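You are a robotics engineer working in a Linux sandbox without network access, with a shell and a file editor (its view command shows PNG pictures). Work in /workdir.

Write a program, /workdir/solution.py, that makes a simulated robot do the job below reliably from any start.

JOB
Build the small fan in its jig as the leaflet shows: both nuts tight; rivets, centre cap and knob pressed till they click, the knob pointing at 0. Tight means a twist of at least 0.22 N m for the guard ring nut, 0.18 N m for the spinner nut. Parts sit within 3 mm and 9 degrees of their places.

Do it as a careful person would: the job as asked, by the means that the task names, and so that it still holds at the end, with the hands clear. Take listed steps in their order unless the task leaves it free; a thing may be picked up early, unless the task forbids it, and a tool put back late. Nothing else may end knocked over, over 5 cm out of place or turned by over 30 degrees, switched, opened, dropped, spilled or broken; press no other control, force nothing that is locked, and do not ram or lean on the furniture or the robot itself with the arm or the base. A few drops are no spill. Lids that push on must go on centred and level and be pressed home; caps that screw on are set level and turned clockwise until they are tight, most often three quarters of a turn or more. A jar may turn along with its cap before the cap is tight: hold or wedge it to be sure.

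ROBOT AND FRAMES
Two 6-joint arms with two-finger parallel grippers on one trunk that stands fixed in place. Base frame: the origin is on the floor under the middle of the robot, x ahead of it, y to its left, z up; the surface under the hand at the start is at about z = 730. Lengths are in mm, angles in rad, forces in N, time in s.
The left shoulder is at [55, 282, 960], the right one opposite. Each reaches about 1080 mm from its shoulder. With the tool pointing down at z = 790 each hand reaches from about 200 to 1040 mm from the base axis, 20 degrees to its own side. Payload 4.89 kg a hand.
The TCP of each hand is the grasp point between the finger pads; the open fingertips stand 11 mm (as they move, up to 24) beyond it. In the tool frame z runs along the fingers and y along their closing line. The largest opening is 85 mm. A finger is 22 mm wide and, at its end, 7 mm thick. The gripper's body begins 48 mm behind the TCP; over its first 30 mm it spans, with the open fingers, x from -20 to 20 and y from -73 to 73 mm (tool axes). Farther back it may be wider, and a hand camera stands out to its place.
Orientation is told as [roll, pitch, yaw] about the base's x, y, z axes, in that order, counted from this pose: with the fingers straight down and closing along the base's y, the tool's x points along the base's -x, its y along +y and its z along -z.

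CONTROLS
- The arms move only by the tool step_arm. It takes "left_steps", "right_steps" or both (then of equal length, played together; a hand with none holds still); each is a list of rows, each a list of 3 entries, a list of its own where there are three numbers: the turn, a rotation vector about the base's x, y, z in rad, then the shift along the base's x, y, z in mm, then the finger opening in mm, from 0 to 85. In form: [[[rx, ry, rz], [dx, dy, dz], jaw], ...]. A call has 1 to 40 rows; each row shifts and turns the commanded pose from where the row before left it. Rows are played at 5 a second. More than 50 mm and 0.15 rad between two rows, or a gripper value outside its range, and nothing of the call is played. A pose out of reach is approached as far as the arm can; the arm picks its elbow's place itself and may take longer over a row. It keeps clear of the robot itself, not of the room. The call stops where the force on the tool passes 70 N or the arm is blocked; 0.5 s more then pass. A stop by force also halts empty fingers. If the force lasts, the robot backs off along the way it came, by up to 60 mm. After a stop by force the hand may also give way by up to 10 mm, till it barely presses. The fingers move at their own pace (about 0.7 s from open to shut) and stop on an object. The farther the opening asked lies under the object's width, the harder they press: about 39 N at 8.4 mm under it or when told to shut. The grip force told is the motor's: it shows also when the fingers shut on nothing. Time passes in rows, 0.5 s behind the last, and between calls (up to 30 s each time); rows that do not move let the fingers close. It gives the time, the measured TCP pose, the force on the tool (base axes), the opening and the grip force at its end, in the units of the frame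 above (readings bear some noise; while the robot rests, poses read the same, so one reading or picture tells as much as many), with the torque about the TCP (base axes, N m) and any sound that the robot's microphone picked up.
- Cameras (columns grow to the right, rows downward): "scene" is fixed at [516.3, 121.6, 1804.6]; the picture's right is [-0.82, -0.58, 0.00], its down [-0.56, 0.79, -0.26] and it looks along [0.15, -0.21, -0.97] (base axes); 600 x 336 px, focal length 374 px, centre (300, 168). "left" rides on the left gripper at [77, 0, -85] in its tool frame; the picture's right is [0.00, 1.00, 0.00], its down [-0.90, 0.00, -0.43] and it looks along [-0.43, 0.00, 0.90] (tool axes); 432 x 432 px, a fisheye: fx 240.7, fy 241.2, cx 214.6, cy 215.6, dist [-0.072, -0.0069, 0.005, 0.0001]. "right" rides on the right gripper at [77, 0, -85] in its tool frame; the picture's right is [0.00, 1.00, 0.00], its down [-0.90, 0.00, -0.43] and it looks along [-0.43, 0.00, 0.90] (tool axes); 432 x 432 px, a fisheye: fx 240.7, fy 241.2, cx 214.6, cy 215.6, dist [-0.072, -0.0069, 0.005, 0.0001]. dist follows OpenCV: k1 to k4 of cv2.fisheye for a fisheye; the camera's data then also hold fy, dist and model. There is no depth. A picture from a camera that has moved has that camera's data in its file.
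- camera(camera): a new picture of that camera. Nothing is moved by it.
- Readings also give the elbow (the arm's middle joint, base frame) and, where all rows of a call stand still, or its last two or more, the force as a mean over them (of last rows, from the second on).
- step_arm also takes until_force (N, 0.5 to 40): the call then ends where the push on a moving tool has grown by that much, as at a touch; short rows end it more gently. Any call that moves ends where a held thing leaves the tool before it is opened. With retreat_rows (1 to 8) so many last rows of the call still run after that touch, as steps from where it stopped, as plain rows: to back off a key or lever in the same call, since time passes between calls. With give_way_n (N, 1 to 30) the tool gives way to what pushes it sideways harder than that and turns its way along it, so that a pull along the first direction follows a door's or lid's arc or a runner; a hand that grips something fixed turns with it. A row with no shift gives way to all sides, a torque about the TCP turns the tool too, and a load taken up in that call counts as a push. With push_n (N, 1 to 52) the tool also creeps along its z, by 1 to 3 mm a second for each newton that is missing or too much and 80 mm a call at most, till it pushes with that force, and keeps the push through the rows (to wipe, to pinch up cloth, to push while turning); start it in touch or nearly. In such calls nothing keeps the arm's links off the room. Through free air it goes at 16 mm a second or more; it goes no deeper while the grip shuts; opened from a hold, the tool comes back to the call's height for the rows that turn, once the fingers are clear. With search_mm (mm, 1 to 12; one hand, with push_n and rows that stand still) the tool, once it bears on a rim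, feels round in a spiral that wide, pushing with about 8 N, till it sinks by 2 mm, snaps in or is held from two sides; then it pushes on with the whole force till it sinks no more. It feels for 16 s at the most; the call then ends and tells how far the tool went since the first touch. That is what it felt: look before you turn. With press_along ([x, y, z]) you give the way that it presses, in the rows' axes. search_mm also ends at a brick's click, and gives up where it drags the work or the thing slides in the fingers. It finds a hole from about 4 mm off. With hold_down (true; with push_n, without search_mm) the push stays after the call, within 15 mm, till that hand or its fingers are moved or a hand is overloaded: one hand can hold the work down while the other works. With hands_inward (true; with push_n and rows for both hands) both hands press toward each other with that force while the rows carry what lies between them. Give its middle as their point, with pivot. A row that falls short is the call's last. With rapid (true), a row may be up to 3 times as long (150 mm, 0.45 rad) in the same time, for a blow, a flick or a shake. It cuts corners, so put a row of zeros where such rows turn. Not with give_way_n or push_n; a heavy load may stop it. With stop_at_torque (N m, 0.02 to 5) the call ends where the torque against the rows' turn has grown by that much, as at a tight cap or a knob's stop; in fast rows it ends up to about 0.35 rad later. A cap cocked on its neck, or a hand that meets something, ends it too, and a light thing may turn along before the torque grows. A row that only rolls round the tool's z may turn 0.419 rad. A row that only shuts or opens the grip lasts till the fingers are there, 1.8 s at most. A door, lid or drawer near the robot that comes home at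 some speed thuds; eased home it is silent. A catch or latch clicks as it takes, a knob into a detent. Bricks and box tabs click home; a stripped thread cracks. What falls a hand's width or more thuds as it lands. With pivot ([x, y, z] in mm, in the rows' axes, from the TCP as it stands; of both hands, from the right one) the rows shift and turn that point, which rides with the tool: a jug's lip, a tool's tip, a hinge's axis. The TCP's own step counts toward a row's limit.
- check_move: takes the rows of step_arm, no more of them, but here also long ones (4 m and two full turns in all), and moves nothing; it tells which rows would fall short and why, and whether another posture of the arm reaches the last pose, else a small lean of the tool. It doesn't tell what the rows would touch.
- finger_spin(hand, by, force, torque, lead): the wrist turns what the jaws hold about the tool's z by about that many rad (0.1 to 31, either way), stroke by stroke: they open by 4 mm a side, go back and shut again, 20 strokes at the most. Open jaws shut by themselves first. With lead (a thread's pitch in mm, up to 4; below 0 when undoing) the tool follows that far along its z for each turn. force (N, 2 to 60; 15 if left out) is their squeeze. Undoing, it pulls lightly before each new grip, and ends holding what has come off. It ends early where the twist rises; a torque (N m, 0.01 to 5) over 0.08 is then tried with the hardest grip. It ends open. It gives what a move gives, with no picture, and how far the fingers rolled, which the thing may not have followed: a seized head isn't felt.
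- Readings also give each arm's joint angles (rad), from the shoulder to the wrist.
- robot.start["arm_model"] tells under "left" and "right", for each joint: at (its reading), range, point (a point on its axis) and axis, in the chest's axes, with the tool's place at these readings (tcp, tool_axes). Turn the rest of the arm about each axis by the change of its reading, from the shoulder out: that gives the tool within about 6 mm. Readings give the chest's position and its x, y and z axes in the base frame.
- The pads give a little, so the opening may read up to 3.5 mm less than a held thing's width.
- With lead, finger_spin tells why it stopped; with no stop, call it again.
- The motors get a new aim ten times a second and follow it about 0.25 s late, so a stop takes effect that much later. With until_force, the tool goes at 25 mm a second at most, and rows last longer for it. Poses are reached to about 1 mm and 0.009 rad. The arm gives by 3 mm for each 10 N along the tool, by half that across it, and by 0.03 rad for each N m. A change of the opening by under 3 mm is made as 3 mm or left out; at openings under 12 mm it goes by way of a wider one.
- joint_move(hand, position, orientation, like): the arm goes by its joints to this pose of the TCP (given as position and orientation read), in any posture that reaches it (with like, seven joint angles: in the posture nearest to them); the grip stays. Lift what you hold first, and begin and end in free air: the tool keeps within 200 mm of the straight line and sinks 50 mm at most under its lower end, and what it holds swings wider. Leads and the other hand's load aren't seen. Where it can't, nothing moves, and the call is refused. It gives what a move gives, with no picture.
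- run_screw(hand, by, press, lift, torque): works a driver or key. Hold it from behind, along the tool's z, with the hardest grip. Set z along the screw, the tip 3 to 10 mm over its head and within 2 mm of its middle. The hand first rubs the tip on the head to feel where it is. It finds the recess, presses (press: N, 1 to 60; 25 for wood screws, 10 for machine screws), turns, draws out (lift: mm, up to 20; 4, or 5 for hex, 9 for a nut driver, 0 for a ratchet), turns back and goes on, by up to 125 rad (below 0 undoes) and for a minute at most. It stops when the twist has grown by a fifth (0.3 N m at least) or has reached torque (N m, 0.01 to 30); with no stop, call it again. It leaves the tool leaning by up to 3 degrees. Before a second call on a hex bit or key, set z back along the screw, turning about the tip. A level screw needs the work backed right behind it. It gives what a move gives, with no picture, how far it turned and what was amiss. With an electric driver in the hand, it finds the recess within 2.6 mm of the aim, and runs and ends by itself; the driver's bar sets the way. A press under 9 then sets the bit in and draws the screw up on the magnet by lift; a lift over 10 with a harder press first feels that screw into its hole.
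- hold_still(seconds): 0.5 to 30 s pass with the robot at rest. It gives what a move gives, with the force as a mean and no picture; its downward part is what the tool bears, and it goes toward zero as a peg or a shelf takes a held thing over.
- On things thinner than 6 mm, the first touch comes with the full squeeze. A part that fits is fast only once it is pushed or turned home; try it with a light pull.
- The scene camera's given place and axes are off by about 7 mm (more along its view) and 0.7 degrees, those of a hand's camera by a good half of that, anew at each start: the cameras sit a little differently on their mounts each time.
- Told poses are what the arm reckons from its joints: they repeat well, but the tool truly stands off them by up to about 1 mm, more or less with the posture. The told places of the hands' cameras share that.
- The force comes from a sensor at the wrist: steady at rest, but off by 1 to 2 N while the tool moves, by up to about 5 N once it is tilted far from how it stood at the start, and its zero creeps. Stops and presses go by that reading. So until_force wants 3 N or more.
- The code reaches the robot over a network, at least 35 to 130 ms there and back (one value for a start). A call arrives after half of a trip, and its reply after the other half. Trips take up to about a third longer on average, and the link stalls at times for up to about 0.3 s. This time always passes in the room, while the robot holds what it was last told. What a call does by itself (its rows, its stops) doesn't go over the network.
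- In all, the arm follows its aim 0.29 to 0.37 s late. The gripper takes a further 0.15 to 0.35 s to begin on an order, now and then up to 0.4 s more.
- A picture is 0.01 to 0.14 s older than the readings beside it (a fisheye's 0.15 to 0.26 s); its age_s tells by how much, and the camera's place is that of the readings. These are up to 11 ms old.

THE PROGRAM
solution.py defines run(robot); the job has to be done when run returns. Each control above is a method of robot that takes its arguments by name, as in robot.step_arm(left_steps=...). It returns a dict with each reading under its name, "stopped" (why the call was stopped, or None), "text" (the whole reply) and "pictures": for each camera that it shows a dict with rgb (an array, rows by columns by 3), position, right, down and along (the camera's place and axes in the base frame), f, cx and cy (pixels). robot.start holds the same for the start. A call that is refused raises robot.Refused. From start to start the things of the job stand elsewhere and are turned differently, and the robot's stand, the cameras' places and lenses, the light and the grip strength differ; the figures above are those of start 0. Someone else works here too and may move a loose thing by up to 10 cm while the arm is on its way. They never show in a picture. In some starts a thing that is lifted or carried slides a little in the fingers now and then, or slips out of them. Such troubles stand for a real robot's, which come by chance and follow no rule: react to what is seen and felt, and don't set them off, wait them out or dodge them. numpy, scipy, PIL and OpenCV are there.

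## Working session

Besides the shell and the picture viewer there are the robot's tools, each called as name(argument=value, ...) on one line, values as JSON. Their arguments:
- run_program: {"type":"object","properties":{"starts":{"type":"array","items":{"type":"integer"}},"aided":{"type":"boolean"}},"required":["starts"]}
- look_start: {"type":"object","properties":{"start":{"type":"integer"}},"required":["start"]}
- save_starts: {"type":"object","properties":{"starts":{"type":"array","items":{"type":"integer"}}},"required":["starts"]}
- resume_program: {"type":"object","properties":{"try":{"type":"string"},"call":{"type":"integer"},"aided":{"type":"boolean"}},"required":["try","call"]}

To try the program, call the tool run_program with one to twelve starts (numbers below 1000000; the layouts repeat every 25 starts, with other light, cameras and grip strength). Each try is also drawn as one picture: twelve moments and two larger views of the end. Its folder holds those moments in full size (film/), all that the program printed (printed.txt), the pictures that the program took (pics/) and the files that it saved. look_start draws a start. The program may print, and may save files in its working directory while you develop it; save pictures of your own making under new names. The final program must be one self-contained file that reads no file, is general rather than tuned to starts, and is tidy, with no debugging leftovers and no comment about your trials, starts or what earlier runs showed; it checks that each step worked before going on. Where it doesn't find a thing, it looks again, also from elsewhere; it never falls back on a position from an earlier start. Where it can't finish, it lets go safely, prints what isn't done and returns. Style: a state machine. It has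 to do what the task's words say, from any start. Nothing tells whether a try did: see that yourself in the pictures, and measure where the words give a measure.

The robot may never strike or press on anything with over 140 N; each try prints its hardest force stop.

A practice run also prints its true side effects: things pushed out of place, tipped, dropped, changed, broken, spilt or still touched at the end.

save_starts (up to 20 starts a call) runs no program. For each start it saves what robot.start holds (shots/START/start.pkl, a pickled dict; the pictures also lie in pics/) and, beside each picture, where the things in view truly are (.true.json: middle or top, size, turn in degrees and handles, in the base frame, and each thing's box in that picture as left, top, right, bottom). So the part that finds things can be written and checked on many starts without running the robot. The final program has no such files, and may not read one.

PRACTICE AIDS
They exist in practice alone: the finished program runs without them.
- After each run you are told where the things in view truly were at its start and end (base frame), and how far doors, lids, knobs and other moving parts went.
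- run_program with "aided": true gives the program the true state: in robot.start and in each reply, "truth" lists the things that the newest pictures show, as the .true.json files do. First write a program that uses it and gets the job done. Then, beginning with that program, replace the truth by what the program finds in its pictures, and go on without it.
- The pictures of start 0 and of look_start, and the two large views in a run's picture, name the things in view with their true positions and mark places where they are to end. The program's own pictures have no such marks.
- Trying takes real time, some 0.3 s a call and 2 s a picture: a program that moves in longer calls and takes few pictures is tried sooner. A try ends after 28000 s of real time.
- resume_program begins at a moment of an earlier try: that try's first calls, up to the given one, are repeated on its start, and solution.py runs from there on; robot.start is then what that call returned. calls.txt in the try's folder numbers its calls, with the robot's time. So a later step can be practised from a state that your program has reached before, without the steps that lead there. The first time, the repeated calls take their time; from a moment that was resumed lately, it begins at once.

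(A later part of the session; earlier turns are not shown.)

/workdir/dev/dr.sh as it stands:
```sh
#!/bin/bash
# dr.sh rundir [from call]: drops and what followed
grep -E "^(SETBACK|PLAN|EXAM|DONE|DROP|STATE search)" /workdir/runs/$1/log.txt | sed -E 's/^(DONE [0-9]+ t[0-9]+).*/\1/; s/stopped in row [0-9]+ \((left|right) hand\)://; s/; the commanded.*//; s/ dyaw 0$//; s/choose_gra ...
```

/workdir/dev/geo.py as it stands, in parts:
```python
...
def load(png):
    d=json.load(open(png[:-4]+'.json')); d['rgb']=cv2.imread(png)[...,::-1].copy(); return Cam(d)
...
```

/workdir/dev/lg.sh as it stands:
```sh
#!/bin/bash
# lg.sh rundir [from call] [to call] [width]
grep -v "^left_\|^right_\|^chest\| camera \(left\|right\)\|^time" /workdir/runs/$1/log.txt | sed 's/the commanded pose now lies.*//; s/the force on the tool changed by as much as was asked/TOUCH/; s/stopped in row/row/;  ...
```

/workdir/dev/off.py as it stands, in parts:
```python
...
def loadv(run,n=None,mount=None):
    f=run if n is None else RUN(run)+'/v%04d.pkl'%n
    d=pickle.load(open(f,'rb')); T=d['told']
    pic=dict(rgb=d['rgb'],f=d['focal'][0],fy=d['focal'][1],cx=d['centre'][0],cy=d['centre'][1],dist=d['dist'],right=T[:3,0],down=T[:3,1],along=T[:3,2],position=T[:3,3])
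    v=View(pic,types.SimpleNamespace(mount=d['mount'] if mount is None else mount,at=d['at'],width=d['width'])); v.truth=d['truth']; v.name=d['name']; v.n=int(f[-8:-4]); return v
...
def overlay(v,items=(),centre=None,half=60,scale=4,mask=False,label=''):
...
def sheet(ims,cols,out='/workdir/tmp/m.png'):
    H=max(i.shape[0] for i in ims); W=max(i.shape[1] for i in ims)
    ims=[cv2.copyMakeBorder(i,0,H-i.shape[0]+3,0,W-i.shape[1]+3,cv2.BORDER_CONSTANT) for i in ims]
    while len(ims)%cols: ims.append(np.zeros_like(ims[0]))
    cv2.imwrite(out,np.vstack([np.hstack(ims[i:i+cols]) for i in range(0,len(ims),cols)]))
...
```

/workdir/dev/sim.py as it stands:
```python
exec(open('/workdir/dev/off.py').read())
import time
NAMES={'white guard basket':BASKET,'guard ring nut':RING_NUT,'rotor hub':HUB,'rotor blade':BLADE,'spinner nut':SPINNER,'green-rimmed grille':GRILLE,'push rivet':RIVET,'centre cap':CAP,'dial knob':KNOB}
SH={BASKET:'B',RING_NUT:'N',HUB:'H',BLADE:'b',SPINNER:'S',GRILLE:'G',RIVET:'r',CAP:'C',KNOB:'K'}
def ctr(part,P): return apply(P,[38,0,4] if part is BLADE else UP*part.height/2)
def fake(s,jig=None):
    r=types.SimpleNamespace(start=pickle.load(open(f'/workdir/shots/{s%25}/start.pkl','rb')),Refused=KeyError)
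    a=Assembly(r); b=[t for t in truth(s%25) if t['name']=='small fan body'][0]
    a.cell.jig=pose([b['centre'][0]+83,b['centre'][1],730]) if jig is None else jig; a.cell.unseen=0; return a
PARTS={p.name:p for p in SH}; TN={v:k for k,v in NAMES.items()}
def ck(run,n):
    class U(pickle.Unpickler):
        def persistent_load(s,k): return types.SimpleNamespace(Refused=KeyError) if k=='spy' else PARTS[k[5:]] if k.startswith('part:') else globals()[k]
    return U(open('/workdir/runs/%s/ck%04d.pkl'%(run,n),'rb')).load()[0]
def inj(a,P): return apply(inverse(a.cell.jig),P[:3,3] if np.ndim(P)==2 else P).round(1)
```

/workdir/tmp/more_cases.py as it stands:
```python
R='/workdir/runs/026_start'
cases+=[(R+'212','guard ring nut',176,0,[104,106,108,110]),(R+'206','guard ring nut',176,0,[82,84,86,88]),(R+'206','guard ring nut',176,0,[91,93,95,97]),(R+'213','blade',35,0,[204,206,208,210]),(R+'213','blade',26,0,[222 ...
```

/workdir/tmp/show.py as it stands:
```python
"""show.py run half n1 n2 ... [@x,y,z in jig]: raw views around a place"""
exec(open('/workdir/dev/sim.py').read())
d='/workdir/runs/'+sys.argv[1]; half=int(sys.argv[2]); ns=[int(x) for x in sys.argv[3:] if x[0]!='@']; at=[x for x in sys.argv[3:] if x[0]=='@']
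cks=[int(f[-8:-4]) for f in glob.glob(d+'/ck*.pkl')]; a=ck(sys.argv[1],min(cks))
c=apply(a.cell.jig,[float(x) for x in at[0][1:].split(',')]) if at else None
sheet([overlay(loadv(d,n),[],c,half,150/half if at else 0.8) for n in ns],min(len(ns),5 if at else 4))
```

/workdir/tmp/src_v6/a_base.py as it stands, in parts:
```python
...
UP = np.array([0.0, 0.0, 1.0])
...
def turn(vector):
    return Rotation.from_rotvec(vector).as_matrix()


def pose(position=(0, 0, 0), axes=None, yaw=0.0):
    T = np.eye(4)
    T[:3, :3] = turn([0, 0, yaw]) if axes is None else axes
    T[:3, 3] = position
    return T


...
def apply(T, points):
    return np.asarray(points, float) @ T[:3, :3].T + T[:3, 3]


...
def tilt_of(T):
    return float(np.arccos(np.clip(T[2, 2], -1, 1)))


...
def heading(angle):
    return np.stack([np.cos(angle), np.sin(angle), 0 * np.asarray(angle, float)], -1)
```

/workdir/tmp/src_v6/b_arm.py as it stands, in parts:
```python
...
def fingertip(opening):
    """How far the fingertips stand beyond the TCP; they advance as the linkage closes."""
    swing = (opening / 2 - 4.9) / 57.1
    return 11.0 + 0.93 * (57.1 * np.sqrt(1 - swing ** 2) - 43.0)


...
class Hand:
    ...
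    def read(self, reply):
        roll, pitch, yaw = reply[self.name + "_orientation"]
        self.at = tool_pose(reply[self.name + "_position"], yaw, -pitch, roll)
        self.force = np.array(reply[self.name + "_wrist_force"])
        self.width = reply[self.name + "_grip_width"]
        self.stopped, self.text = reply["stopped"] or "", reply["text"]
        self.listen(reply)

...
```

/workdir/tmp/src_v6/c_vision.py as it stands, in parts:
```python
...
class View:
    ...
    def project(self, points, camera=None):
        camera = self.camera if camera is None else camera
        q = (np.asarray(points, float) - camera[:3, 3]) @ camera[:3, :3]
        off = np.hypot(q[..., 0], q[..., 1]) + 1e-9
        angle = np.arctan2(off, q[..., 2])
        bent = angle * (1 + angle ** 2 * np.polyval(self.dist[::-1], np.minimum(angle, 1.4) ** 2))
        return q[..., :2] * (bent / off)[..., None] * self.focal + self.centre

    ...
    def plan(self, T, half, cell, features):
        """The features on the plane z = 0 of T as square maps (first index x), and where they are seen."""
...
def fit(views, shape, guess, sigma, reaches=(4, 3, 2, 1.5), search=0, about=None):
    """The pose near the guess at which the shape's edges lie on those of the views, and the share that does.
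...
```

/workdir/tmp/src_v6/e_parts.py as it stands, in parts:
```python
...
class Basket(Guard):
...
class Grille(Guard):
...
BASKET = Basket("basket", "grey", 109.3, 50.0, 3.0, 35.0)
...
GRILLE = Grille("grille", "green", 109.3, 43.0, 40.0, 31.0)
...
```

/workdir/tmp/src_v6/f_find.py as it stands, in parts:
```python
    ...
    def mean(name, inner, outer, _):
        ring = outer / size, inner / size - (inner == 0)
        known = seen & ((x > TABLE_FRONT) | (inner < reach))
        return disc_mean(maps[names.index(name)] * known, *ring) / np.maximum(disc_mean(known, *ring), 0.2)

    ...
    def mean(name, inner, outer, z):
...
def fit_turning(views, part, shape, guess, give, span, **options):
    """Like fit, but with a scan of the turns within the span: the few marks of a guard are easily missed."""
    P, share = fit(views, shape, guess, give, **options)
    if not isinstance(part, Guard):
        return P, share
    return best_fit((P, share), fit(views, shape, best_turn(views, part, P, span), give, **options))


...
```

```bash
cd /workdir && for r in 313 324 322; do echo == $r; n=$(grep -m1 "^SETBACK carry" <(awk '/^DONE 6/{p=1} p' runs/029_start$r/log.txt) | awk '{print $3}'); ./dev/lg.sh 029_start$r $((n-3)) $((n+4)) 210 | grep -v "^STATE\|off aim"; done; echo == 309; n=$(grep -m1 "^SETBACK.*left the tool" runs/029_start309/log.txt | awk '{print $3}'); ./dev/lg.sh 029_start309 $((n-4)) $((n+4)) 210 | grep -v "off aim"; ./dev/dr.sh 029_start309 | tail -22
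```

```text
== 313
#293 t732 R  7r d[0.0, 0.1, -13.9] j54 {'until_force': 5.0}-> 835.4,-327.7,792.8 o 0,0.01,0.194 F 0,-0.1,0.7 T 0.02,0.05,-0.02 w 54/0 
#294 t734 R  1r d[0.0, 0.0, 0.0] j0 -> 834.6,-327,793 o 0,0.01,0.194 F 0.4,-0.2,0.3 T 0.01,0.08,-0.02 w 40/40 
#295 t737 R  8r d[0.0, 0.0, 32.0] j0 -> 835.3,-326.6,824.2 o 0,0.01,0.194 F -0.3,0.9,-1.4 T -0.14,0,-0.04 w 40/40 
#296 t740 R  20r d[-15.6, 322.8, 105.1] j0 -> 822,-51.3,942.6 o -0.007,0.002,0.063 F -0.4,-0.1,1.2 T -0.02,-0.02,-0.02 w 0/32 row 15: the held thing left the tool; the commanded pose is now the measured one
SETBACK carry 296 the right hand was held up: row 15: the held thing left the tool; the commanded pose is now the measured one
#297 t742 R  4r d[0.0, 0.0, 0.0] j0 -> 822,-51.1,942.9 o -0.005,0.002,0.063 F -0.9,-0.3,1.5 T 0.06,-0.08,-0.02 w 0/32 
#298 t743 R  1r d[0.0, 0.0, 0.0] j0 -> 822,-51.1,942.8 o -0.005,0.002,0.063 F -0.3,-0.4,1.5 T 0.07,-0.01,-0.03 w 0/32 
#299 t745 R  7r d[0.0, 0.0, 26.0] j0 -> 822.1,-51.2,968.7 o -0.005,0.002,0.063 F -0.2,0.3,-0.3 T -0.06,0,-0.03 w 0/32 
#300 t747 R  7r d[-18.1, 0.0, -46.5] j0 -> 806.1,-37.7,941.3 o 0.037,0.117,0.019 F 8.4,31.6,32.1 T 0.67,-0.46,0.31 w 0/32 
== 324
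#279 t692 R  7r d[0.1, -0.2, -13.9] j54 {'until_force': 5.0}-> 868.9,-327.9,792.7 o -0.002,-0.011,0.26 F 0.9,-0.6,0.1 T 0.08,0.13,0.03 w 53.6/0 
#280 t694 R  1r d[0.0, 0.0, 0.0] j0 -> 868.9,-327.8,792.8 o -0.002,-0.011,0.26 F 1.3,-0.3,0.2 T 0,0.14,0.05 w 40/36 
#281 t696 R  8r d[0.0, 0.0, 32.0] j0 -> 868.9,-327.7,824.3 o -0.002,-0.011,0.26 F 1.1,-0.1,-1.4 T -0.02,0.17,0 w 40/37 
#282 t700 R  19r d[0.9, 269.3, 105.9] j0 -> 869.2,-58.6,943.7 o 0,-0.021,0.274 F 0.8,-0.5,0.1 T 0.05,0.13,0.03 w 1.2/2 row 16: the held thing left the tool; the commanded pose is now the measured one
SETBACK carry 282 the right hand was held up: row 16: the held thing left the tool; the commanded pose is now the measured one
#283 t702 R  4r d[0.0, 0.0, 0.0] j0 -> 869.4,-58.8,943.7 o 0,-0.023,0.274 F 0.9,-0.5,-0.1 T 0.06,0.14,0.03 w 0/29 
#284 t703 R  1r d[0.0, 0.0, 0.0] j0 -> 869.3,-58.8,943.6 o 0,-0.023,0.274 F 0.9,-0.1,0 T 0.02,0.14,0.03 w 0/29 
#285 t705 R  7r d[0.0, 0.0, 26.0] j0 -> 868.9,-58.7,969.4 o 0,-0.023,0.274 F 1.3,0,-0.3 T -0.01,0.2,0.01 w 0/30 
#286 t707 R  8r d[-25.7, -3.9, -47.0] j0 -> 843,-62.2,923 o 0,0.149,0 F 0.5,-0.1,0.6 T -0.02,0.06,0.01 w 0/29 
== 322
#1 t4 L  18r d[-62.1, 393.6, -46.9] j85 -> 469.9,569.9,1060.2 o -0.002,0,0 F 0.1,-1.3,1 T 0.18,0.02,0 w 85.3/0 
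#2 t8 R  13r d[-64.4, 203.6, 7.7] j85 -> 600.2,-60.2,1039.6 o 0,0,0 F 0.9,-0.8,-0.3 T 0.11,0.12,0.01 w 85.3/0 
#4 t10 R  9r d[92.8, 6.9, -59.9] j85 -> 692.7,-53.1,979.9 o 0,0,0 F 0.2,0.4,0.5 T -0.07,0.03,0.05 w 85.3/0 
== 309
#579 t1352 L  11r d[0.0, 0.0, -16.5] j0 {'until_force': 4.0}-> 650.2,-8.7,814.5 o 0.005,-0.028,1.169 F 1.9,-0.4,-0.1 T 0.05,0.22,0.03 w 30/40 row 4: TOUCH; 
#580 t1358 L  7r d[0.0, 0.0, 0.0] j0 {'push_n': 8.0, 'press_along': [0, 0, -1], 'search_mm': 3.5}-> 649.1,-9.6,806.4 o 0.005,-0.026,1.17 F 1.3,0.2,2.4 T 0.06,0.21,0.02 w 30/41 the left tool went since the first
SETBACK insert 580 it stands 4.7 mm above its seat
STATE recover n 580 t1358
#581 t1359 L  4r d[0.0, 0.0, 0.0] j0 -> 649.2,-9.7,806.4 o 0.005,-0.026,1.17 F 1.6,-0.2,1.9 T 0.04,0.24,0.02 w 30/41 
#582 t1362 L  7r d[0.0, 0.0, 26.0] j0 -> 648.8,-9.9,831.4 o 0.004,-0.026,1.17 F 1.5,-0.3,-1.7 T 0.05,0.21,0.01 w 30/41 
STATE put_back n 582 t1362
STATE lay_down n 582 t1362
#583 t1365 L  21r d[-72.5, 278.7, -54.0] j0 -> 594.9,199.8,815.8 o 0.009,-0.393,0.155 F 0.9,-0.2,-0.8 T 0.06,0.06,0.04 w 0/33 heard: thud | row 12: the held thing left the tool; the commanded pose is now the me
SETBACK lay_down 583 the left hand was held up: row 12: the held thing left the tool; the commanded pose is now the measured one
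STATE recover n 583 t1365
#584 t1366 L  4r d[0.0, 0.0, 0.0] j0 -> 594.8,199.9,815.8 o 0.01,-0.391,0.155 F 1.1,-0.1,-0.8 T 0.05,0.1,0.03 w 0/33 heard: thud
#585 t1367 L  1r d[0.0, 0.0, 0.0] j0 -> 594.8,199.9,815.8 o 0.01,-0.391,0.155 F 1.3,-0.2,-0.5 T 0.05,0.14,0.04 w 0/33 
#586 t1369 L  7r d[0.0, 0.0, 26.0] j0 -> 594.7,199.9,842 o 0.01,-0.391,0.155 F 1.2,-0.6,-1.3 T 0.12,0.1,0.06 w 0/33 
STATE find n 586 t1369
STATE search n 586 t1369
#587 t1372 L  11r d[15.2, 1.2, 80.9] j0 -> 610.1,201.2,922.8 o 0,0.302,-0.002 F 2.4,0.1,-1 T -0.04,0.35,0.03 w 0/32 
EXAM find 0.45 T n 674 knob@[-16.6,-24.5,158.9] t0
EXAM find 0.44 T n 683 knob@[35.4,34.1,158.9] t0
STATE search n 683 t1602
STATE search n 685 t1610
STATE search n 688 t1620
STATE search n 691 t1630
STATE search n 694 t1640
EXAM find 0.45 T n 705 knob@[165.4,189.8,15] t0
STATE search n 705 t1664
STATE search n 708 t1678
STATE search n 711 t1687
STATE search n 714 t1695
STATE search n 717 t1702
SETBACK search 720 it is not in sight
STATE search n 723 t1715
EXAM find 0.45 T n 734 knob@[17.6,98.8,147.9] t0
EXAM find 0.44 T n 742 knob@[32.9,86.5,154.4] t0
STATE search n 742 t1758
EXAM find 0.45 T n 752 knob@[165.9,185.1,15] t0
STATE search n 752 t1778
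EXAM 0.58 T n 763 knob@[-29.7,28.1,1.4] t86
SETBACK choose_grasp 763 no grasp fits
```

```bash
cd /workdir && ./dev/lg.sh 029_start313 300 306 170 | grep -v "off aim"; ./dev/dr.sh 029_start324 | awk '/^DONE 6/{p=1} p' | head -24; ls runs/029_start324/v02[89]*.pkl runs/029_start324/v030*.pkl | xargs -n1 basename | tr '\n' ' '; python3 tmp/show.py 029_start324 200 $(ls runs/029_start324/v02[89]*.pkl runs/029_start324/v03*.pkl | xargs -n1 basename | sed 's/v0//; s/.pkl//' | awk '$1>285' | head -4)
```

```text
#300 t747 R  7r d[-18.1, 0.0, -46.5] j0 -> 806.1,-37.7,941.3 o 0.037,0.117,0.019 F 8.4,31.6,32.1 T 0.67,-0.46,0.31 w 0/32 
#301 t753 R  1r d[0.0, 0.0, 0.0] j85 -> 804,-48.6,930.1 o -0.009,0.14,0.002 F 0.5,6.9,15 T -0.38,-0.1,0.05 w 81.2/0 
STATE find n 302 t753
STATE examine n 302 t753
#303 t757 R  10r d[40.4, -75.6, -68.6] j85 -> 844.1,-126.7,853.8 o -0.04,0.181,-0.019 F 0.5,0.9,0.6 T -0.09,0.07,0.01 w 85.1/0 
#305 t760 R  10r d[27.1, -130.6, 3.0] j85 -> 871.5,-257.6,857 o 0.002,0.304,-0.002 F -0.1,0.6,0.3 T -0.05,-0.05,0 w 85.1/0 
DONE 6 t676
EXAM 0.81  n 274 grille@[0,-269.7,30.6] t0 err[0.1,-0.1,0.8] truetilt 0 dyaw -0
PLAN right cost 0.15 w 40 open 54 pick 1/18 put 1/0 seat tilt 0 [1,0,128]
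SETBACK carry 282 the right hand was held up:  the held thing left the tool
STATE search n 285 t705
EXAM find 0.45 T n 296 grille@[65.6,-44.2,85.3] t0 err[62.9,-20.7,-69.4] truetilt 0 dyaw -5
STATE search n 296 t722
EXAM find 0.45 T n 307 grille@[54.7,37.8,78] t0 err[52,61.3,-76.7] truetilt 0 dyaw -5
STATE search n 307 t752
STATE search n 310 t766
STATE search n 313 t777
STATE search n 316 t788
STATE search n 319 t798
STATE search n 322 t809
STATE search n 325 t820
STATE search n 327 t824
STATE search n 330 t833
STATE search n 332 t836
SETBACK search 335 it is not in sight
STATE search n 338 t851
EXAM find 0.45 T n 349 grille@[38.7,-85.5,88.5] t0 err[41,-69,-64.3] truetilt 2 dyaw -6
STATE search n 349 t879
EXAM find 0.45 T n 361 grille@[49.3,-38.8,79.5] t0 err[51.6,-22.3,-73.3] truetilt 2 dyaw -6
EXAM find 0.44 T n 370 grille@[51.9,38.8,79.5] t0 err[54.3,55.3,-73.3] truetilt 2 dyaw -6
v0288.pkl v0290.pkl v0292.pkl v0294.pkl v0296.pkl v0299.pkl v0301.pkl v0303.pkl v0305.pkl v0307.pkl 
```

View /workdir/tmp/m.png

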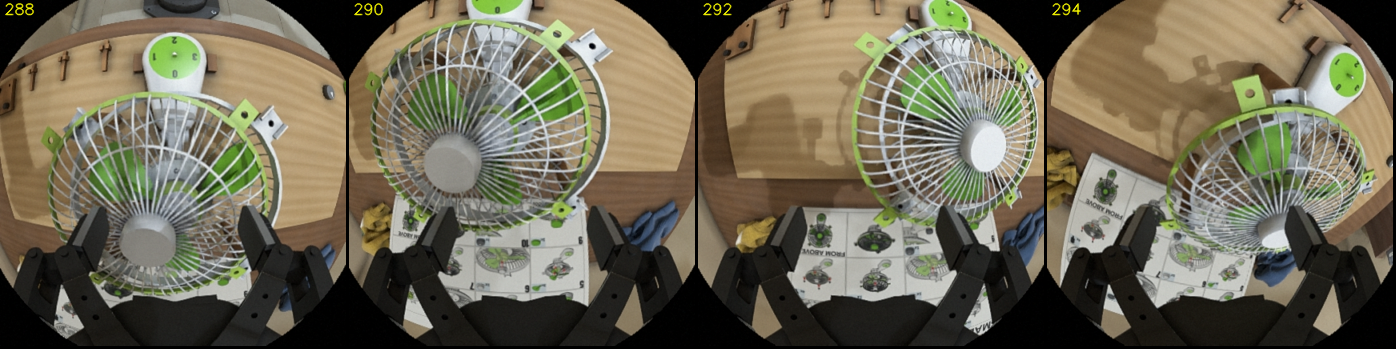

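```bash
cd /workdir && cat tmp/t4.py; grep -hE "^DROP (basket|grille)" runs/02[456]_*/log.txt /dev/null -H | cut -c1-170; grep -E "^SETBACK.*left the tool" runs/02[239]_*/log.txt | cut -c1-100
```

```text
exec(open('/workdir/dev/sim.py').read())
import re
from multiprocessing import Pool
cases=[]
for d in sorted(glob.glob('/workdir/runs/024*')):
    for l in open(d+'/log.txt'):
        g=re.match(r'DROP (.*) row.*tilt (\d+) yaw (\S+) views \[(\d+), (\d+)\]',l)
        if g and (d[-3:],g[4])!=('110','158'): cases.append((d,g[1],int(g[2]),float(g[3]),[int(g[4]),int(g[5])]))
R='/workdir/runs/025_start'
cases+=[(R+'130','guard ring nut',3,0,[100,102,104]),(R+'134','basket',26,0,[77,79]),(R+'134','basket',26,0,[81,83,85]),(R+'135','guard ring nut',90,0,[113,115,117]),(R+'135','guard ring nut',90,0,[120,122,124])]
try: exec(open('/workdir/tmp/more_cases.py').read())
except FileNotFoundError: pass
cases=[c for c in cases if SH[PARTS[c[1]]] in sys.argv[1] and re.search(sys.argv[2] if len(sys.argv)>2 and sys.argv[2]!='all' else '.',c[0])]
def one(k):
    d,name,tilt,yaw,ns=cases[k]; V=[loadv(d,n) for n in ns]; n=ns[0]; part=PARTS[name]; rng=np.random.default_rng(n)
    t=min([t for t in V[-1].truth if t['name']==TN[part]],key=lambda t:abs(t['tilt']-tilt)+abs(t['yaw']-yaw)); tilt=t['tilt']; c=np.array(t['centre'],float)
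    cks=[int(f[-8:-4]) for f in glob.glob(d+'/ck*.pkl')]
    globals()['Dropper']=Assembly; a=ck(d.split('/')[-1],max(x for x in cks if x<=n)); cell=a.cell
    cell.loose=[f for f in cell.loose if f is not a.found and not f.tumbled and np.linalg.norm(centre_of(f)-c)>15 and (f.part is not part or part is BLADE)]
    near=c+heading(np.radians(yaw))*15*(part is BLADE)+rng.normal(0,8,3)-UP*25*(part is BASKET)
    t0=time.time(); spot=blob(cell,V,part,near); usual=locate(V[:2],part,part.guesses(cell,near),10); usual=locate(V[:2],part,part.guesses(cell,centre_of(usual)),4) if usual.trust>0.1 else usual
    f=reconsider(cell,V,usual,spot); o=locate_tumbled(cell,[cell.down_to(v,spot[2]) for v in V],part,spot)
    def desc(f):
        e=(ctr(part,f.pose)-c); tt=np.degrees(tilt_of(f.pose)); dt=abs(tt-tilt) if part is not RING_NUT else min(abs(tt-tilt),abs(180-tt-tilt))
        bad=dt>12 or np.abs(e).max()>(3.5 if part is not BLADE else 5)
        return bad,'%s%.2f t%.0f e%.0f'%('!'*int(bad),f.trust,tt,np.abs(e).max())
    (b1,s1),(b2,s2)=desc(f),desc(o)
    s='%s/%d %s t%d: %s%s | %s u%.2f spot %.0f'%(d[-3:],n,SH[part],tilt,'T'*f.tumbled,s1,s2,usual.trust,np.linalg.norm(spot-apply(o.pose,part.heart())))
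    h=200 if isinstance(part,Guard) else 64 if part is BLADE else 48
    return s,[overlay(v,[(part.any_side,o.pose)],c,h,140/h,label='%s t%d'%(d[-3:],tilt)) for v in V[-2:]],b1 or f.trust<=0.4,b2
with Pool(2) as p: R=p.map(one,range(len(cases)),1)
for s,_,b1,b2 in R:
    if b1 or b2 or len(sys.argv)>2: print('BAD'*int(b1),s)
print(len(R),'cases; bad',sum(r[2] for r in R),'other bad',sum(r[3] for r in R))
if any(r[2] for r in R): sheet([i for r in R if r[2] for i in r[1]][:16],4)
runs/025_start130/log.txt:DROP basket row 5 n 49 hand [16.0, 283.0, 187.0] [([32.0, 239.0, 34.0], 0)]
runs/025_start131/log.txt:DROP basket row 2 n 49 hand [44.0, 401.0, 125.0] [([40.0, 366.0, 34.0], 0)]
runs/025_start134/log.txt:DROP basket row 10 n 67 hand [5.0, 198.0, 190.0] [([3.0, 164.0, 68.0], 29)]
runs/025_start135/log.txt:DROP basket row 7 n 49 hand [-3.0, 173.0, 201.0] [([10.0, 152.0, 69.0], 31)]
runs/026_start209/log.txt:DROP basket row 3 n 64 hand [14.0, 356.0, 132.0] [([7.0, 319.0, 34.0], 0)]
runs/026_start210/log.txt:DROP basket row 6 n 49 hand [-4.0, 194.0, 191.0] [([2.0, 172.0, 34.0], 0)]
runs/026_start212/log.txt:DROP basket row 3 n 49 hand [1.0, 356.0, 133.0] [([2.0, 335.0, 34.0], 0)]
runs/022_start103/log.txt:SETBACK recover 440 the right hand was held up: stopped in row 3 (right ha
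runs/022_start107/log.txt:SETBACK carry 193 the right hand was held up: stopped in row 9 (right hand
runs/023_start100/log.txt:SETBACK carry 191 the right hand was held up: stopped in row 9 (right hand
runs/023_start111/log.txt:SETBACK pick 189 the right hand was held up: stopped in row 8 (right hand)
runs/023_start114/log.txt:SETBACK carry 46 the left hand was held up: stopped in row 4 (left hand): 
runs/023_start114/log.txt:SETBACK pick 209 the right hand was held up: stopped in row 8 (right hand)
runs/023_start115/log.txt:SETBACK lay_down 217 the right hand was held up: stopped in row 9 (right h
runs/023_start123/log.txt:SETBACK carry 48 the left hand was held up: stopped in row 7 (left hand): 
runs/029_start309/log.txt:SETBACK lay_down 583 the left hand was held up: stopped in row 12 (left ha
runs/029_start310/log.txt:SETBACK carry 51 the left hand was held up: stopped in row 5 (left hand): 
runs/029_start312/log.txt:SETBACK carry 363 the right hand was held up: stopped in row 6 (right hand
runs/029_start313/log.txt:SETBACK pick 45 the left hand was held up: stopped in row 8 (left hand): t
runs/029_start313/log.txt:SETBACK carry 296 the right hand was held up: stopped in row 15 (right han
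runs/029_start322/log.txt:SETBACK pick 318 the right hand was held up: stopped in row 8 (right hand)
runs/029_start324/log.txt:SETBACK carry 282 the right hand was held up: stopped in row 16 (right han
```

```bash
cd /workdir && cat > tmp/hoop.py <<'E'
def hoop(views, part, near):
    """The pose of a guard, any way up near that point, whose rim suits the views best: a search that narrows."""
    chance, around = np.random.default_rng(0), heading(np.arange(32) * np.pi / 16)
    tries = np.r_[near, 0, 0, 0] + chance.normal(size=(50000, 6)) * [70, 70, 60, 0.45, 0.45, 0]
    for blur in (11.0, 9.0, 7.0, 5.0, 3.5, 2.5, 2.0):
        spokes, score = around @ turn(-tries[:, 3:]), 0.0
        for view in views:
            size = round(blur * view.focal[0] / np.linalg.norm(near - view.eye))
            band = view.features[part.colour + "ness"] * view.free
            band = cv2.blur(cv2.dilate(band, np.ones((size + 1, size + 1))), (size + 1, size + 1))
            inner, outer = (view.project(tries[:, None, :3] + spokes * radius)[..., ::-1].T
                            for radius in (part.radius - 1.5, part.radius + 2 * blur))
            score += np.sum(map_coordinates(band, inner, order=0)
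                            * map_coordinates((1 - band) * view.free, outer, order=0), 0)
        best = tries[np.argsort(score)[-300:]]
        tries = np.repeat(best, 25, 0) + chance.normal(size=(7500, 6)) * blur * [0.5, 0.5, 0.7, 0.006, 0.006, 0]
    return pose(best[-1, :3], turn(best[-1, 3:])) @ pose(-UP * part.rim_height)
E
cat > tmp/t5.py <<'E'
exec(open('/workdir/dev/sim.py').read())
if 'hoop' not in globals():
    exec(open('/workdir/tmp/hoop.py').read()); Basket.rim_height=44.0; Grille.rim_height=5.0
R='/workdir/runs/'
cases=[('029_start324',GRILLE,[288]),('029_start324',GRILLE,[290,292]),('029_start324',GRILLE,[299,301]),('029_start324',GRILLE,[310]),('029_start324',GRILLE,[313]),
 ('025_start134',BASKET,[77,79]),('025_start134',BASKET,[81,83,85]),('025_start134',BASKET,[73])]
for r,part,n0 in (('025_start135',BASKET,49),('026_start210',BASKET,49),('029_start310',BASKET,51),('029_start322',GRILLE,318)):
    ns=[int(f[-8:-4]) for f in sorted(glob.glob(R+r+'/v*.pkl')) if int(f[-8:-4])>n0+1][:3]; cases+=[(r,part,ns[:1]),(r,part,ns[1:3])]
ims=[]
for r,part,ns in cases:
    V=[loadv(R+r,n) for n in ns]; t=[t for t in V[-1].truth if t['name']==TN[part]]
    if not t: print(r,ns,'no truth'); continue
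    t=t[0]; c=np.array(t['centre'],float); rng=np.random.default_rng(ns[0]); near=c+rng.normal(0,45,3)*[1,1,0]; near[2]=730+80
    t0=time.time(); P=hoop(V,part,near); dt=time.time()-t0
    Q,sh=fit(V,part.any_outline,P,(8,8,8,.1,.1,.1),(5,4,3,2),0,pose(apply(P,part.middle)))
    print(r,ns,part.name,'%.1fs'%dt,'err',(ctr(part,P)-c).round(),'tilt %.0f'%np.degrees(tilt_of(P)),t['tilt'],'fit',(ctr(part,Q)-c).round(),'%.0f %.2f'%(np.degrees(tilt_of(Q)),sh))
    ims.append(overlay(V[-1],[(part.any_outline,P)],None,0,0.8))
sheet(ims,4)
E
python3 tmp/t5.py
```

```text
029_start324 [288] grille 1.1s err [-61.  13. -28.] tilt 49 0 fit [-59.  14. -31.] 49 0.58
029_start324 [290, 292] grille 1.6s err [ 2. -2.  2.] tilt 1 0 fit [ 1.  0. -0.] 1 0.53
029_start324 [299, 301] grille 1.9s err [-1.  0.  0.] tilt 1 0 fit [-7.  1.  4.] 1 0.12
029_start324 [310] grille 0.9s err [ -73.   53. -216.] tilt 35 0 fit [ -73.   57. -216.] 39 0.27
029_start324 [313] grille 0.8s err [ -84.  -32. -193.] tilt 43 0 fit [ -82.  -31. -193.] 45 0.47
025_start134 [77, 79] basket 1.6s err [ 1. -0.  0.] tilt 25 26 fit [ 0. -0.  0.] 26 0.77
025_start134 [81, 83, 85] basket 2.3s err [-79. -75. -52.] tilt 33 26 fit [-83. -77. -52.] 30 0.06
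025_start134 [73] basket 0.9s err [-21. -19. -43.] tilt 52 29 fit [-23. -23. -44.] 57 0.31
025_start135 [55] basket 0.8s err [ -1. -25. -14.] tilt 58 31 fit [  4. -27. -15.] 60 0.47
025_start135 [57, 59] basket 1.4s err [-19.  12.  -2.] tilt 34 0 fit [-9.  8. -2.] 23 0.37
026_start210 [55] basket 0.9s err [-1. -1. -1.] tilt 3 0 fit [ 0. -1. -0.] 0 0.88
026_start210 [57, 59] basket 1.5s err [-0.  1.  1.] tilt 2 0 fit [-0. -0. -0.] 0 0.90
029_start310 [57] basket 0.9s err [-0. -2. -2.] tilt 5 0 fit [0. 0. 0.] 0 0.72
029_start310 [59, 61] basket 1.5s err [-0. -1.  1.] tilt 1 0 fit [0. 0. 0.] 0 0.66
029_start322 [324] grille 0.8s err [-14.   7.   2.] tilt 14 0 fit [-14.   4.   0.] 14 0.61
029_start322 [326, 328] grille 1.5s err [0. 2. 3.] tilt 0 0 fit [-1.  2.  1.] 0 0.80
```

View /workdir/tmp/m.png

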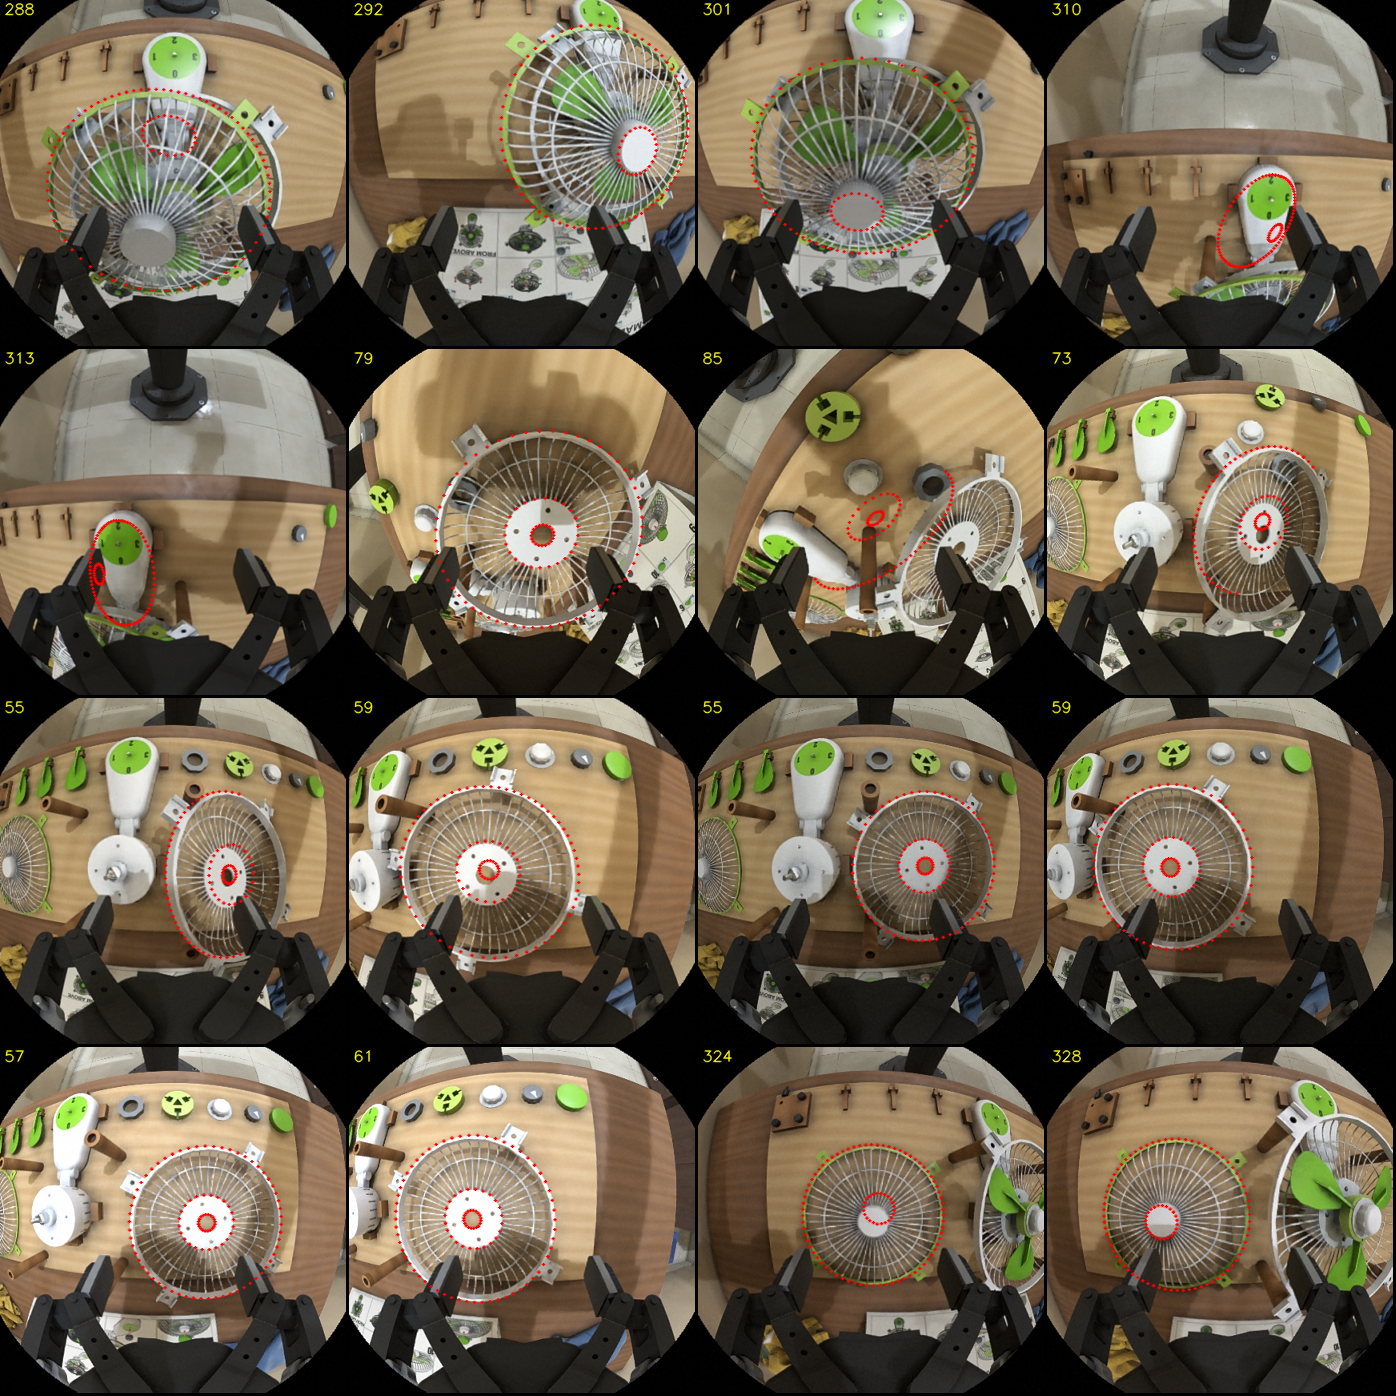

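```bash
cd /workdir && cat > tmp/t6.py <<'E'
exec(open('/workdir/dev/sim.py').read())
import os,collections
from multiprocessing import Pool
def one(f):
    nm,guess,P,ns=pickle.load(open(f,'rb')); d=os.path.dirname(f); part=PARTS.get(nm)
    if part is None: return
    cks=[int(x[-8:-4]) for x in glob.glob(d+'/ck*.pkl')]; n0=max(x for x in cks if x<ns[0])
    try: a=ck(os.path.basename(d),n0)
    except Exception as e: return
    if a.held is None or a.misfits or not a.plan.grasp.builds or a.errand!='seat': return
    v=loadv(d,ns[0]); guess=v.tool@a.held
    T=[t for t in v.truth or [] if t['name']==TN[part]]
    if not T: return
    t=min(T,key=lambda t:np.linalg.norm(t['centre']-ctr(part,guess)))
    if np.linalg.norm(t['centre']-ctr(part,guess))>15: return
    pads=v.tool@pose([0,0,fingertip(v.opening)-5]); out=[]
    for give in ((1.0,0.5,0.4,0.01,0.012,part.play),(0.5,0.5,4,0.01,0.012,part.play),(0.5,0.5,0.4,0.01,0.1,part.play)):
        Q,sh=fit_turning([v],part,part.shape,guess,give,0.15,about=pads,reaches=(4,3,2,1.5) if len(out)==0 else (8,5,3,2,1.5))
        out.append(((ctr(part,Q)-ctr(part,guess))[2],sh,np.degrees(tilt_of(Q))))
    return SH[part],d[-3:],ns[0],(t['centre']-ctr(part,guess))[2],t['tilt'],out
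with Pool(2) as p: R=[r for r in p.map(one,sorted(glob.glob('/workdir/runs/02[239]_*/fit*_in_hand_*.pkl'))) if r]
pickle.dump(R,open('/workdir/tmp/t6.pkl','wb'))
for k in 'BNHbSGrCK':
    L=[r for r in R if r[0]==k]; tz=np.array([r[3] for r in L]); ez=np.array([r[5][1][0] for r in L]); med=np.median(tz); ok=tz>med-2
    print(k,len(L),'true med %.1f sd %.1f; est(no slide) mean %.1f sd %.1f min %.1f'%(med,tz[ok].std(),ez[ok].mean(),ez[ok].std(),ez[ok].min()),'tilt est',np.percentile([r[5][2][2] for r in L],[50,90]).round())
    for r in L:
        if r[3]<=med-2 or r[5][1][0]<-2.2 or r[4]>6: print('    ',r[1],r[2],'true %.1f tilt %d'%(r[3],r[4]),' '.join('(%.1f %.2f t%.0f)'%o for o in r[5]))
E
time python3 tmp/t6.py
```

```text
B 29 true med -2.7 sd 1.1; est(no slide) mean -2.9 sd 1.0 min -4.7 tilt est [1. 2.]
     100 47 true -2.4 tilt 1 (-2.2 0.60 t1) (-2.5 0.61 t1) (-2.3 0.61 t1)
     102 47 true -2.8 tilt 1 (-2.4 0.65 t1) (-2.7 0.67 t1) (-2.5 0.66 t1)
     103 47 true -4.3 tilt 1 (-3.8 0.48 t2) (-4.2 0.44 t1) (-3.7 0.46 t1)
     107 47 true -4.1 tilt 1 (-3.3 0.46 t1) (-3.9 0.46 t1) (-3.3 0.46 t1)
     114 47 true -2.9 tilt 1 (-2.7 0.55 t1) (-2.7 0.56 t1) (-2.6 0.56 t1)
     101 47 true -2.5 tilt 1 (-2.3 0.47 t1) (-3.0 0.46 t1) (-2.3 0.45 t1)
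     103 49 true -4.1 tilt 1 (-3.5 0.46 t2) (-4.5 0.45 t1) (-3.5 0.46 t1)
     104 49 true -2.8 tilt 1 (-2.9 0.44 t1) (-3.5 0.46 t1) (-3.0 0.43 t1)
     108 48 true -3.6 tilt 1 (-3.2 0.58 t1) (-4.0 0.58 t1) (-3.1 0.58 t1)
     114 65 true -1.9 tilt 1 (-2.2 0.56 t1) (-2.3 0.56 t1) (-2.3 0.58 t1)
     115 65 true -2.6 tilt 1 (-2.0 0.58 t1) (-2.5 0.51 t1) (-2.1 0.57 t1)
     118 75 true -3.6 tilt 1 (-2.7 0.50 t1) (-3.0 0.46 t1) (-2.7 0.50 t1)
     123 67 true -2.5 tilt 1 (-2.5 0.63 t1) (-3.3 0.62 t1) (-2.5 0.63 t1)
     306 47 true -4.5 tilt 1 (-3.8 0.49 t2) (-4.4 0.52 t1) (-3.8 0.50 t2)
     307 50 true -2.7 tilt 1 (-2.2 0.51 t1) (-2.8 0.52 t1) (-2.2 0.53 t1)
     309 65 true -4.3 tilt 1 (-4.1 0.50 t2) (-4.7 0.49 t1) (-4.1 0.50 t2)
     312 47 true -4.5 tilt 1 (-4.0 0.46 t2) (-4.4 0.46 t1) (-3.9 0.46 t2)
     313 68 true -3.6 tilt 2 (-3.7 0.48 t2) (-3.7 0.48 t2) (-3.8 0.48 t2)
     317 47 true -3.4 tilt 1 (-2.7 0.48 t1) (-3.0 0.48 t1) (-2.7 0.49 t1)
     319 47 true -4.4 tilt 1 (-3.1 0.46 t1) (-3.9 0.46 t1) (-3.0 0.46 t1)
     322 67 true -2.5 tilt 1 (-2.2 0.55 t1) (-2.4 0.51 t1) (-2.2 0.55 t1)
N 27 true med -0.4 sd 0.5; est(no slide) mean 0.0 sd 0.5 min -0.8 tilt est [1. 2.]
H 27 true med -1.1 sd 0.6; est(no slide) mean -0.2 sd 0.4 min -1.2 tilt est [1. 2.]
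b 82 true med 0.3 sd 0.7; est(no slide) mean 1.0 sd 1.7 min -3.5 tilt est [2. 6.]
     102 180 true -0.3 tilt 1 (-0.0 0.65 t0) (-2.4 0.65 t0) (1.0 0.63 t4)
     107 213 true 0.8 tilt 3 (0.0 0.61 t0) (-3.3 0.55 t0) (2.0 0.55 t8)
     100 212 true -1.9 tilt 10 (-0.1 0.73 t0) (-2.4 0.71 t0) (1.3 0.75 t5)
     111 168 true -0.8 tilt 0 (-0.1 0.75 t0) (-2.3 0.70 t0) (0.8 0.75 t4)
     310 197 true -0.0 tilt 3 (-0.2 0.68 t0) (-3.5 0.68 t0) (1.9 0.68 t8)
S 25 true med 0.2 sd 0.8; est(no slide) mean -4.9 sd 1.0 min -6.8 tilt est [13. 19.]
     103 228 true 0.0 tilt 1 (-0.0 0.43 t0) (-5.0 0.71 t0) (-1.2 0.47 t12)
     107 237 true -1.1 tilt 1 (-0.1 0.44 t0) (-4.9 0.60 t0) (-0.5 0.56 t15)
     114 276 true 0.2 tilt 0 (-0.0 0.42 t0) (-4.4 0.58 t0) (-0.7 0.45 t13)
     101 230 true 0.7 tilt 1 (-0.1 0.43 t0) (-5.3 0.51 t0) (-0.8 0.59 t13)
     102 232 true 1.4 tilt 1 (0.0 0.45 t0) (-4.2 0.57 t0) (-0.2 0.42 t12)
     103 220 true -0.1 tilt 1 (0.0 0.42 t0) (-4.1 0.69 t0) (-1.1 0.46 t15)
     104 219 true 1.7 tilt 1 (-0.0 0.44 t0) (-4.8 0.57 t0) (-0.7 0.46 t8)
     108 226 true -0.6 tilt 0 (-0.1 0.47 t0) (-5.4 0.59 t0) (-0.6 0.54 t14)
     111 255 true -0.2 tilt 9 (0.0 0.39 t0) (-3.5 0.57 t0) (-0.4 0.42 t17)
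     114 253 true 0.2 tilt 0 (-0.1 0.41 t0) (-5.2 0.64 t0) (-0.2 0.49 t1)
     115 258 true 0.4 tilt 3 (0.0 0.44 t0) (-4.9 0.56 t0) (-0.3 0.39 t13)
     121 223 true 0.1 tilt 1 (-0.0 0.40 t0) (-4.1 0.62 t0) (-0.4 0.43 t13)
     123 246 true 0.7 tilt 1 (-0.1 0.43 t0) (-5.8 0.61 t0) (-0.3 0.43 t0)
     306 256 true 1.5 tilt 2 (-0.0 0.41 t0) (-3.7 0.63 t0) (-0.2 0.39 t8)
     307 220 true -0.8 tilt 1 (-0.0 0.45 t0) (-5.2 0.45 t0) (-0.7 0.49 t18)
     309 238 true 0.7 tilt 2 (-0.0 0.45 t1) (-6.2 0.51 t1) (-0.8 0.60 t14)
     310 248 true -0.7 tilt 1 (-0.0 0.47 t0) (-4.7 0.40 t0) (-0.4 0.50 t11)
     313 238 true 0.9 tilt 1 (0.1 0.40 t0) (-4.9 0.64 t0) (-0.5 0.31 t19)
     316 241 true 0.5 tilt 1 (0.0 0.44 t0) (-5.2 0.44 t0) (-0.5 0.57 t15)
     317 235 true -0.7 tilt 1 (0.1 0.43 t0) (-5.1 0.38 t0) (-0.6 0.64 t15)
     319 219 true 0.0 tilt 1 (0.0 0.41 t0) (-4.7 0.61 t0) (-1.1 0.51 t15)
     320 242 true 0.5 tilt 1 (-0.1 0.44 t0) (-6.8 0.47 t0) (-0.7 0.50 t19)
     322 245 true -0.8 tilt 2 (-0.1 0.44 t0) (-5.7 0.52 t0) (-0.5 0.34 t8)
     324 226 true 0.1 tilt 0 (-0.1 0.47 t0) (-5.9 0.60 t0) (-0.8 0.55 t19)
G 24 true med -0.4 sd 0.6; est(no slide) mean -1.8 sd 0.4 min -2.5 tilt est [1. 1.]
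     102 292 true -0.6 tilt 1 (-2.1 0.53 t1) (-2.3 0.54 t1) (-2.1 0.53 t1)
     108 284 true -0.5 tilt 1 (-2.2 0.63 t1) (-2.3 0.64 t1) (-2.2 0.64 t1)
     123 304 true -0.3 tilt 1 (-2.0 0.63 t1) (-2.3 0.63 t1) (-2.0 0.62 t1)
     307 277 true -0.9 tilt 0 (-2.0 0.61 t1) (-2.3 0.63 t1) (-2.0 0.61 t1)
     310 306 true -5.8 tilt 0 (-0.4 0.28 t2) (-7.8 0.61 t1) (-0.1 0.28 t2)
     316 300 true 0.2 tilt 0 (-1.8 0.59 t1) (-2.3 0.59 t1) (-2.2 0.57 t1)
     319 284 true -0.7 tilt 0 (-2.2 0.62 t1) (-2.5 0.64 t1) (-2.2 0.61 t1)
r 90 true med 0.5 sd 0.9; est(no slide) mean 0.0 sd 1.0 min -2.2 tilt est [ 7. 11.]
     107 370 true 0.1 tilt 10 (0.4 0.48 t0) (0.8 0.45 t0) (-0.4 0.85 t14)
     307 324 true -1.6 tilt 2 (-0.2 0.30 t0) (-2.2 0.30 t0) (-0.3 0.15 t3)
C 19 true med 0.3 sd 0.8; est(no slide) mean 0.0 sd 0.8 min -1.4 tilt est [2. 3.]
K 26 true med -0.2 sd 0.8; est(no slide) mean 2.3 sd 1.1 min -0.3 tilt est [ 8. 12.]
     310 510 true -2.9 tilt 0 (-0.0 0.39 t0) (-1.9 0.41 t1) (-0.5 0.41 t1)
     310 546 true -3.0 tilt 1 (0.2 0.40 t0) (-0.3 0.44 t0) (-0.1 0.41 t1)
     310 583 true -2.4 tilt 0 (0.2 0.39 t0) (-0.4 0.40 t0) (-0.1 0.43 t4)
     319 471 true -3.8 tilt 4 (0.2 0.44 t0) (-0.7 0.40 t0) (-0.3 0.49 t2)
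     322 520 true -3.4 tilt 0 (0.1 0.41 t0) (-2.0 0.39 t0) (-0.5 0.43 t2)
real	0m13.268s
user	0m24.077s
sys	0m1.084s
```

```bash
cd /workdir && cat > tmp/h2.py <<'E'
import glob,re,collections,numpy as np
out=collections.defaultdict(list)
for d in sorted(glob.glob('/workdir/runs/02[239]_*')):
    L=open(d+'/log.txt').read().split('\n'); z=None; held=None
    for l in L:
        m=re.match(r'#\d+ t\d+ [LR] .*-> [-\d.]+,[-\d.]+,([\d.]+) o',l)
        if m:
            z=float(m[1])
            if held and held[3] is None: pass
            if 'finger_spin' in l and held: zend=z
            zlast=z
        m=re.match(r'HELD (.*)@\[.*, ([\d.]+)\] t\d+ err\[.*, (\S+)\] true',l)
        if m: held=[m[1],float(m[2]),z,None,float(m[3])]
        if l.startswith('STATE screw'): held[3]=z
        if l.startswith('DONE') and held and held[3]:
            seat=87+7 if 'ring' in held[0] else 123+10.5
            out[held[0]].append((held[1]-seat-(held[2]-held[3]),held[1]-seat-(held[2]-zend),held[3]-zend,held[4])); held=None
for k,v in out.items():
    v=np.array(v); print(k,len(v)); 
    for j,n in enumerate(('start','end','travel','held err')): print('  ',n,np.sort(v[:,j]).round(1).tolist())
E
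python3 tmp/h2.py; ./dev/lg.sh 029_start307 72 100 215 | grep -v "^FIT\|off aim" | awk '/STATE insert/{p=1} p' | head -24
```

```text
guard ring nut 27
   start [12.0, 12.1, 12.1, 12.1, 12.1, 12.1, 12.2, 12.3, 12.4, 12.4, 12.4, 12.4, 12.5, 12.5, 12.5, 12.5, 12.5, 12.6, 12.6, 12.6, 12.6, 12.7, 12.7, 12.8, 12.8, 12.9, 13.0]
   end [-1.2, -1.1, -1.1, -0.9, -0.8, -0.8, -0.6, -0.6, -0.5, -0.5, -0.5, -0.4, -0.1, -0.1, -0.1, 0.0, 0.0, 0.1, 0.2, 0.2, 0.2, 0.3, 0.5, 0.5, 0.6, 0.6, 0.9]
   travel [11.6, 11.8, 12.0, 12.0, 12.1, 12.2, 12.3, 12.3, 12.4, 12.4, 12.4, 12.6, 12.6, 12.7, 12.7, 12.7, 12.9, 12.9, 12.9, 13.0, 13.0, 13.2, 13.2, 13.2, 13.3, 13.6, 13.6]
   held err [-1.0, -0.5, -0.4, -0.3, -0.3, 0.2, 0.2, 0.2, 0.2, 0.2, 0.2, 0.3, 0.3, 0.3, 0.5, 0.5, 0.5, 0.5, 0.6, 0.6, 0.7, 0.7, 0.7, 0.8, 1.0, 1.2, 1.5]
spinner nut 25
   start [4.4, 4.8, 4.9, 5.2, 5.3, 5.4, 5.7, 5.8, 5.9, 5.9, 5.9, 5.9, 6.0, 6.0, 6.0, 6.1, 6.1, 6.3, 6.6, 6.6, 6.7, 6.7, 6.8, 7.8, 8.1]
   end [-2.3, -2.3, -1.3, -1.2, -1.1, -1.1, -1.0, -1.0, -1.0, -0.8, -0.8, -0.7, -0.6, -0.6, -0.5, -0.4, -0.4, -0.4, -0.3, -0.3, -0.2, -0.2, 0.5, 0.9, 1.1]
   travel [6.1, 6.1, 6.2, 6.2, 6.3, 6.4, 6.4, 6.5, 6.5, 6.6, 6.6, 6.7, 6.7, 6.7, 6.9, 6.9, 6.9, 6.9, 6.9, 7.0, 7.0, 7.0, 7.1, 7.1, 7.2]
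   held err [-1.7, -1.6, -1.6, -1.4, -0.8, -0.8, -0.8, -0.7, -0.6, -0.5, -0.4, -0.3, -0.2, -0.2, -0.2, -0.1, -0.0, 0.1, 0.3, 0.6, 0.7, 0.7, 0.7, 0.8, 1.0]
```

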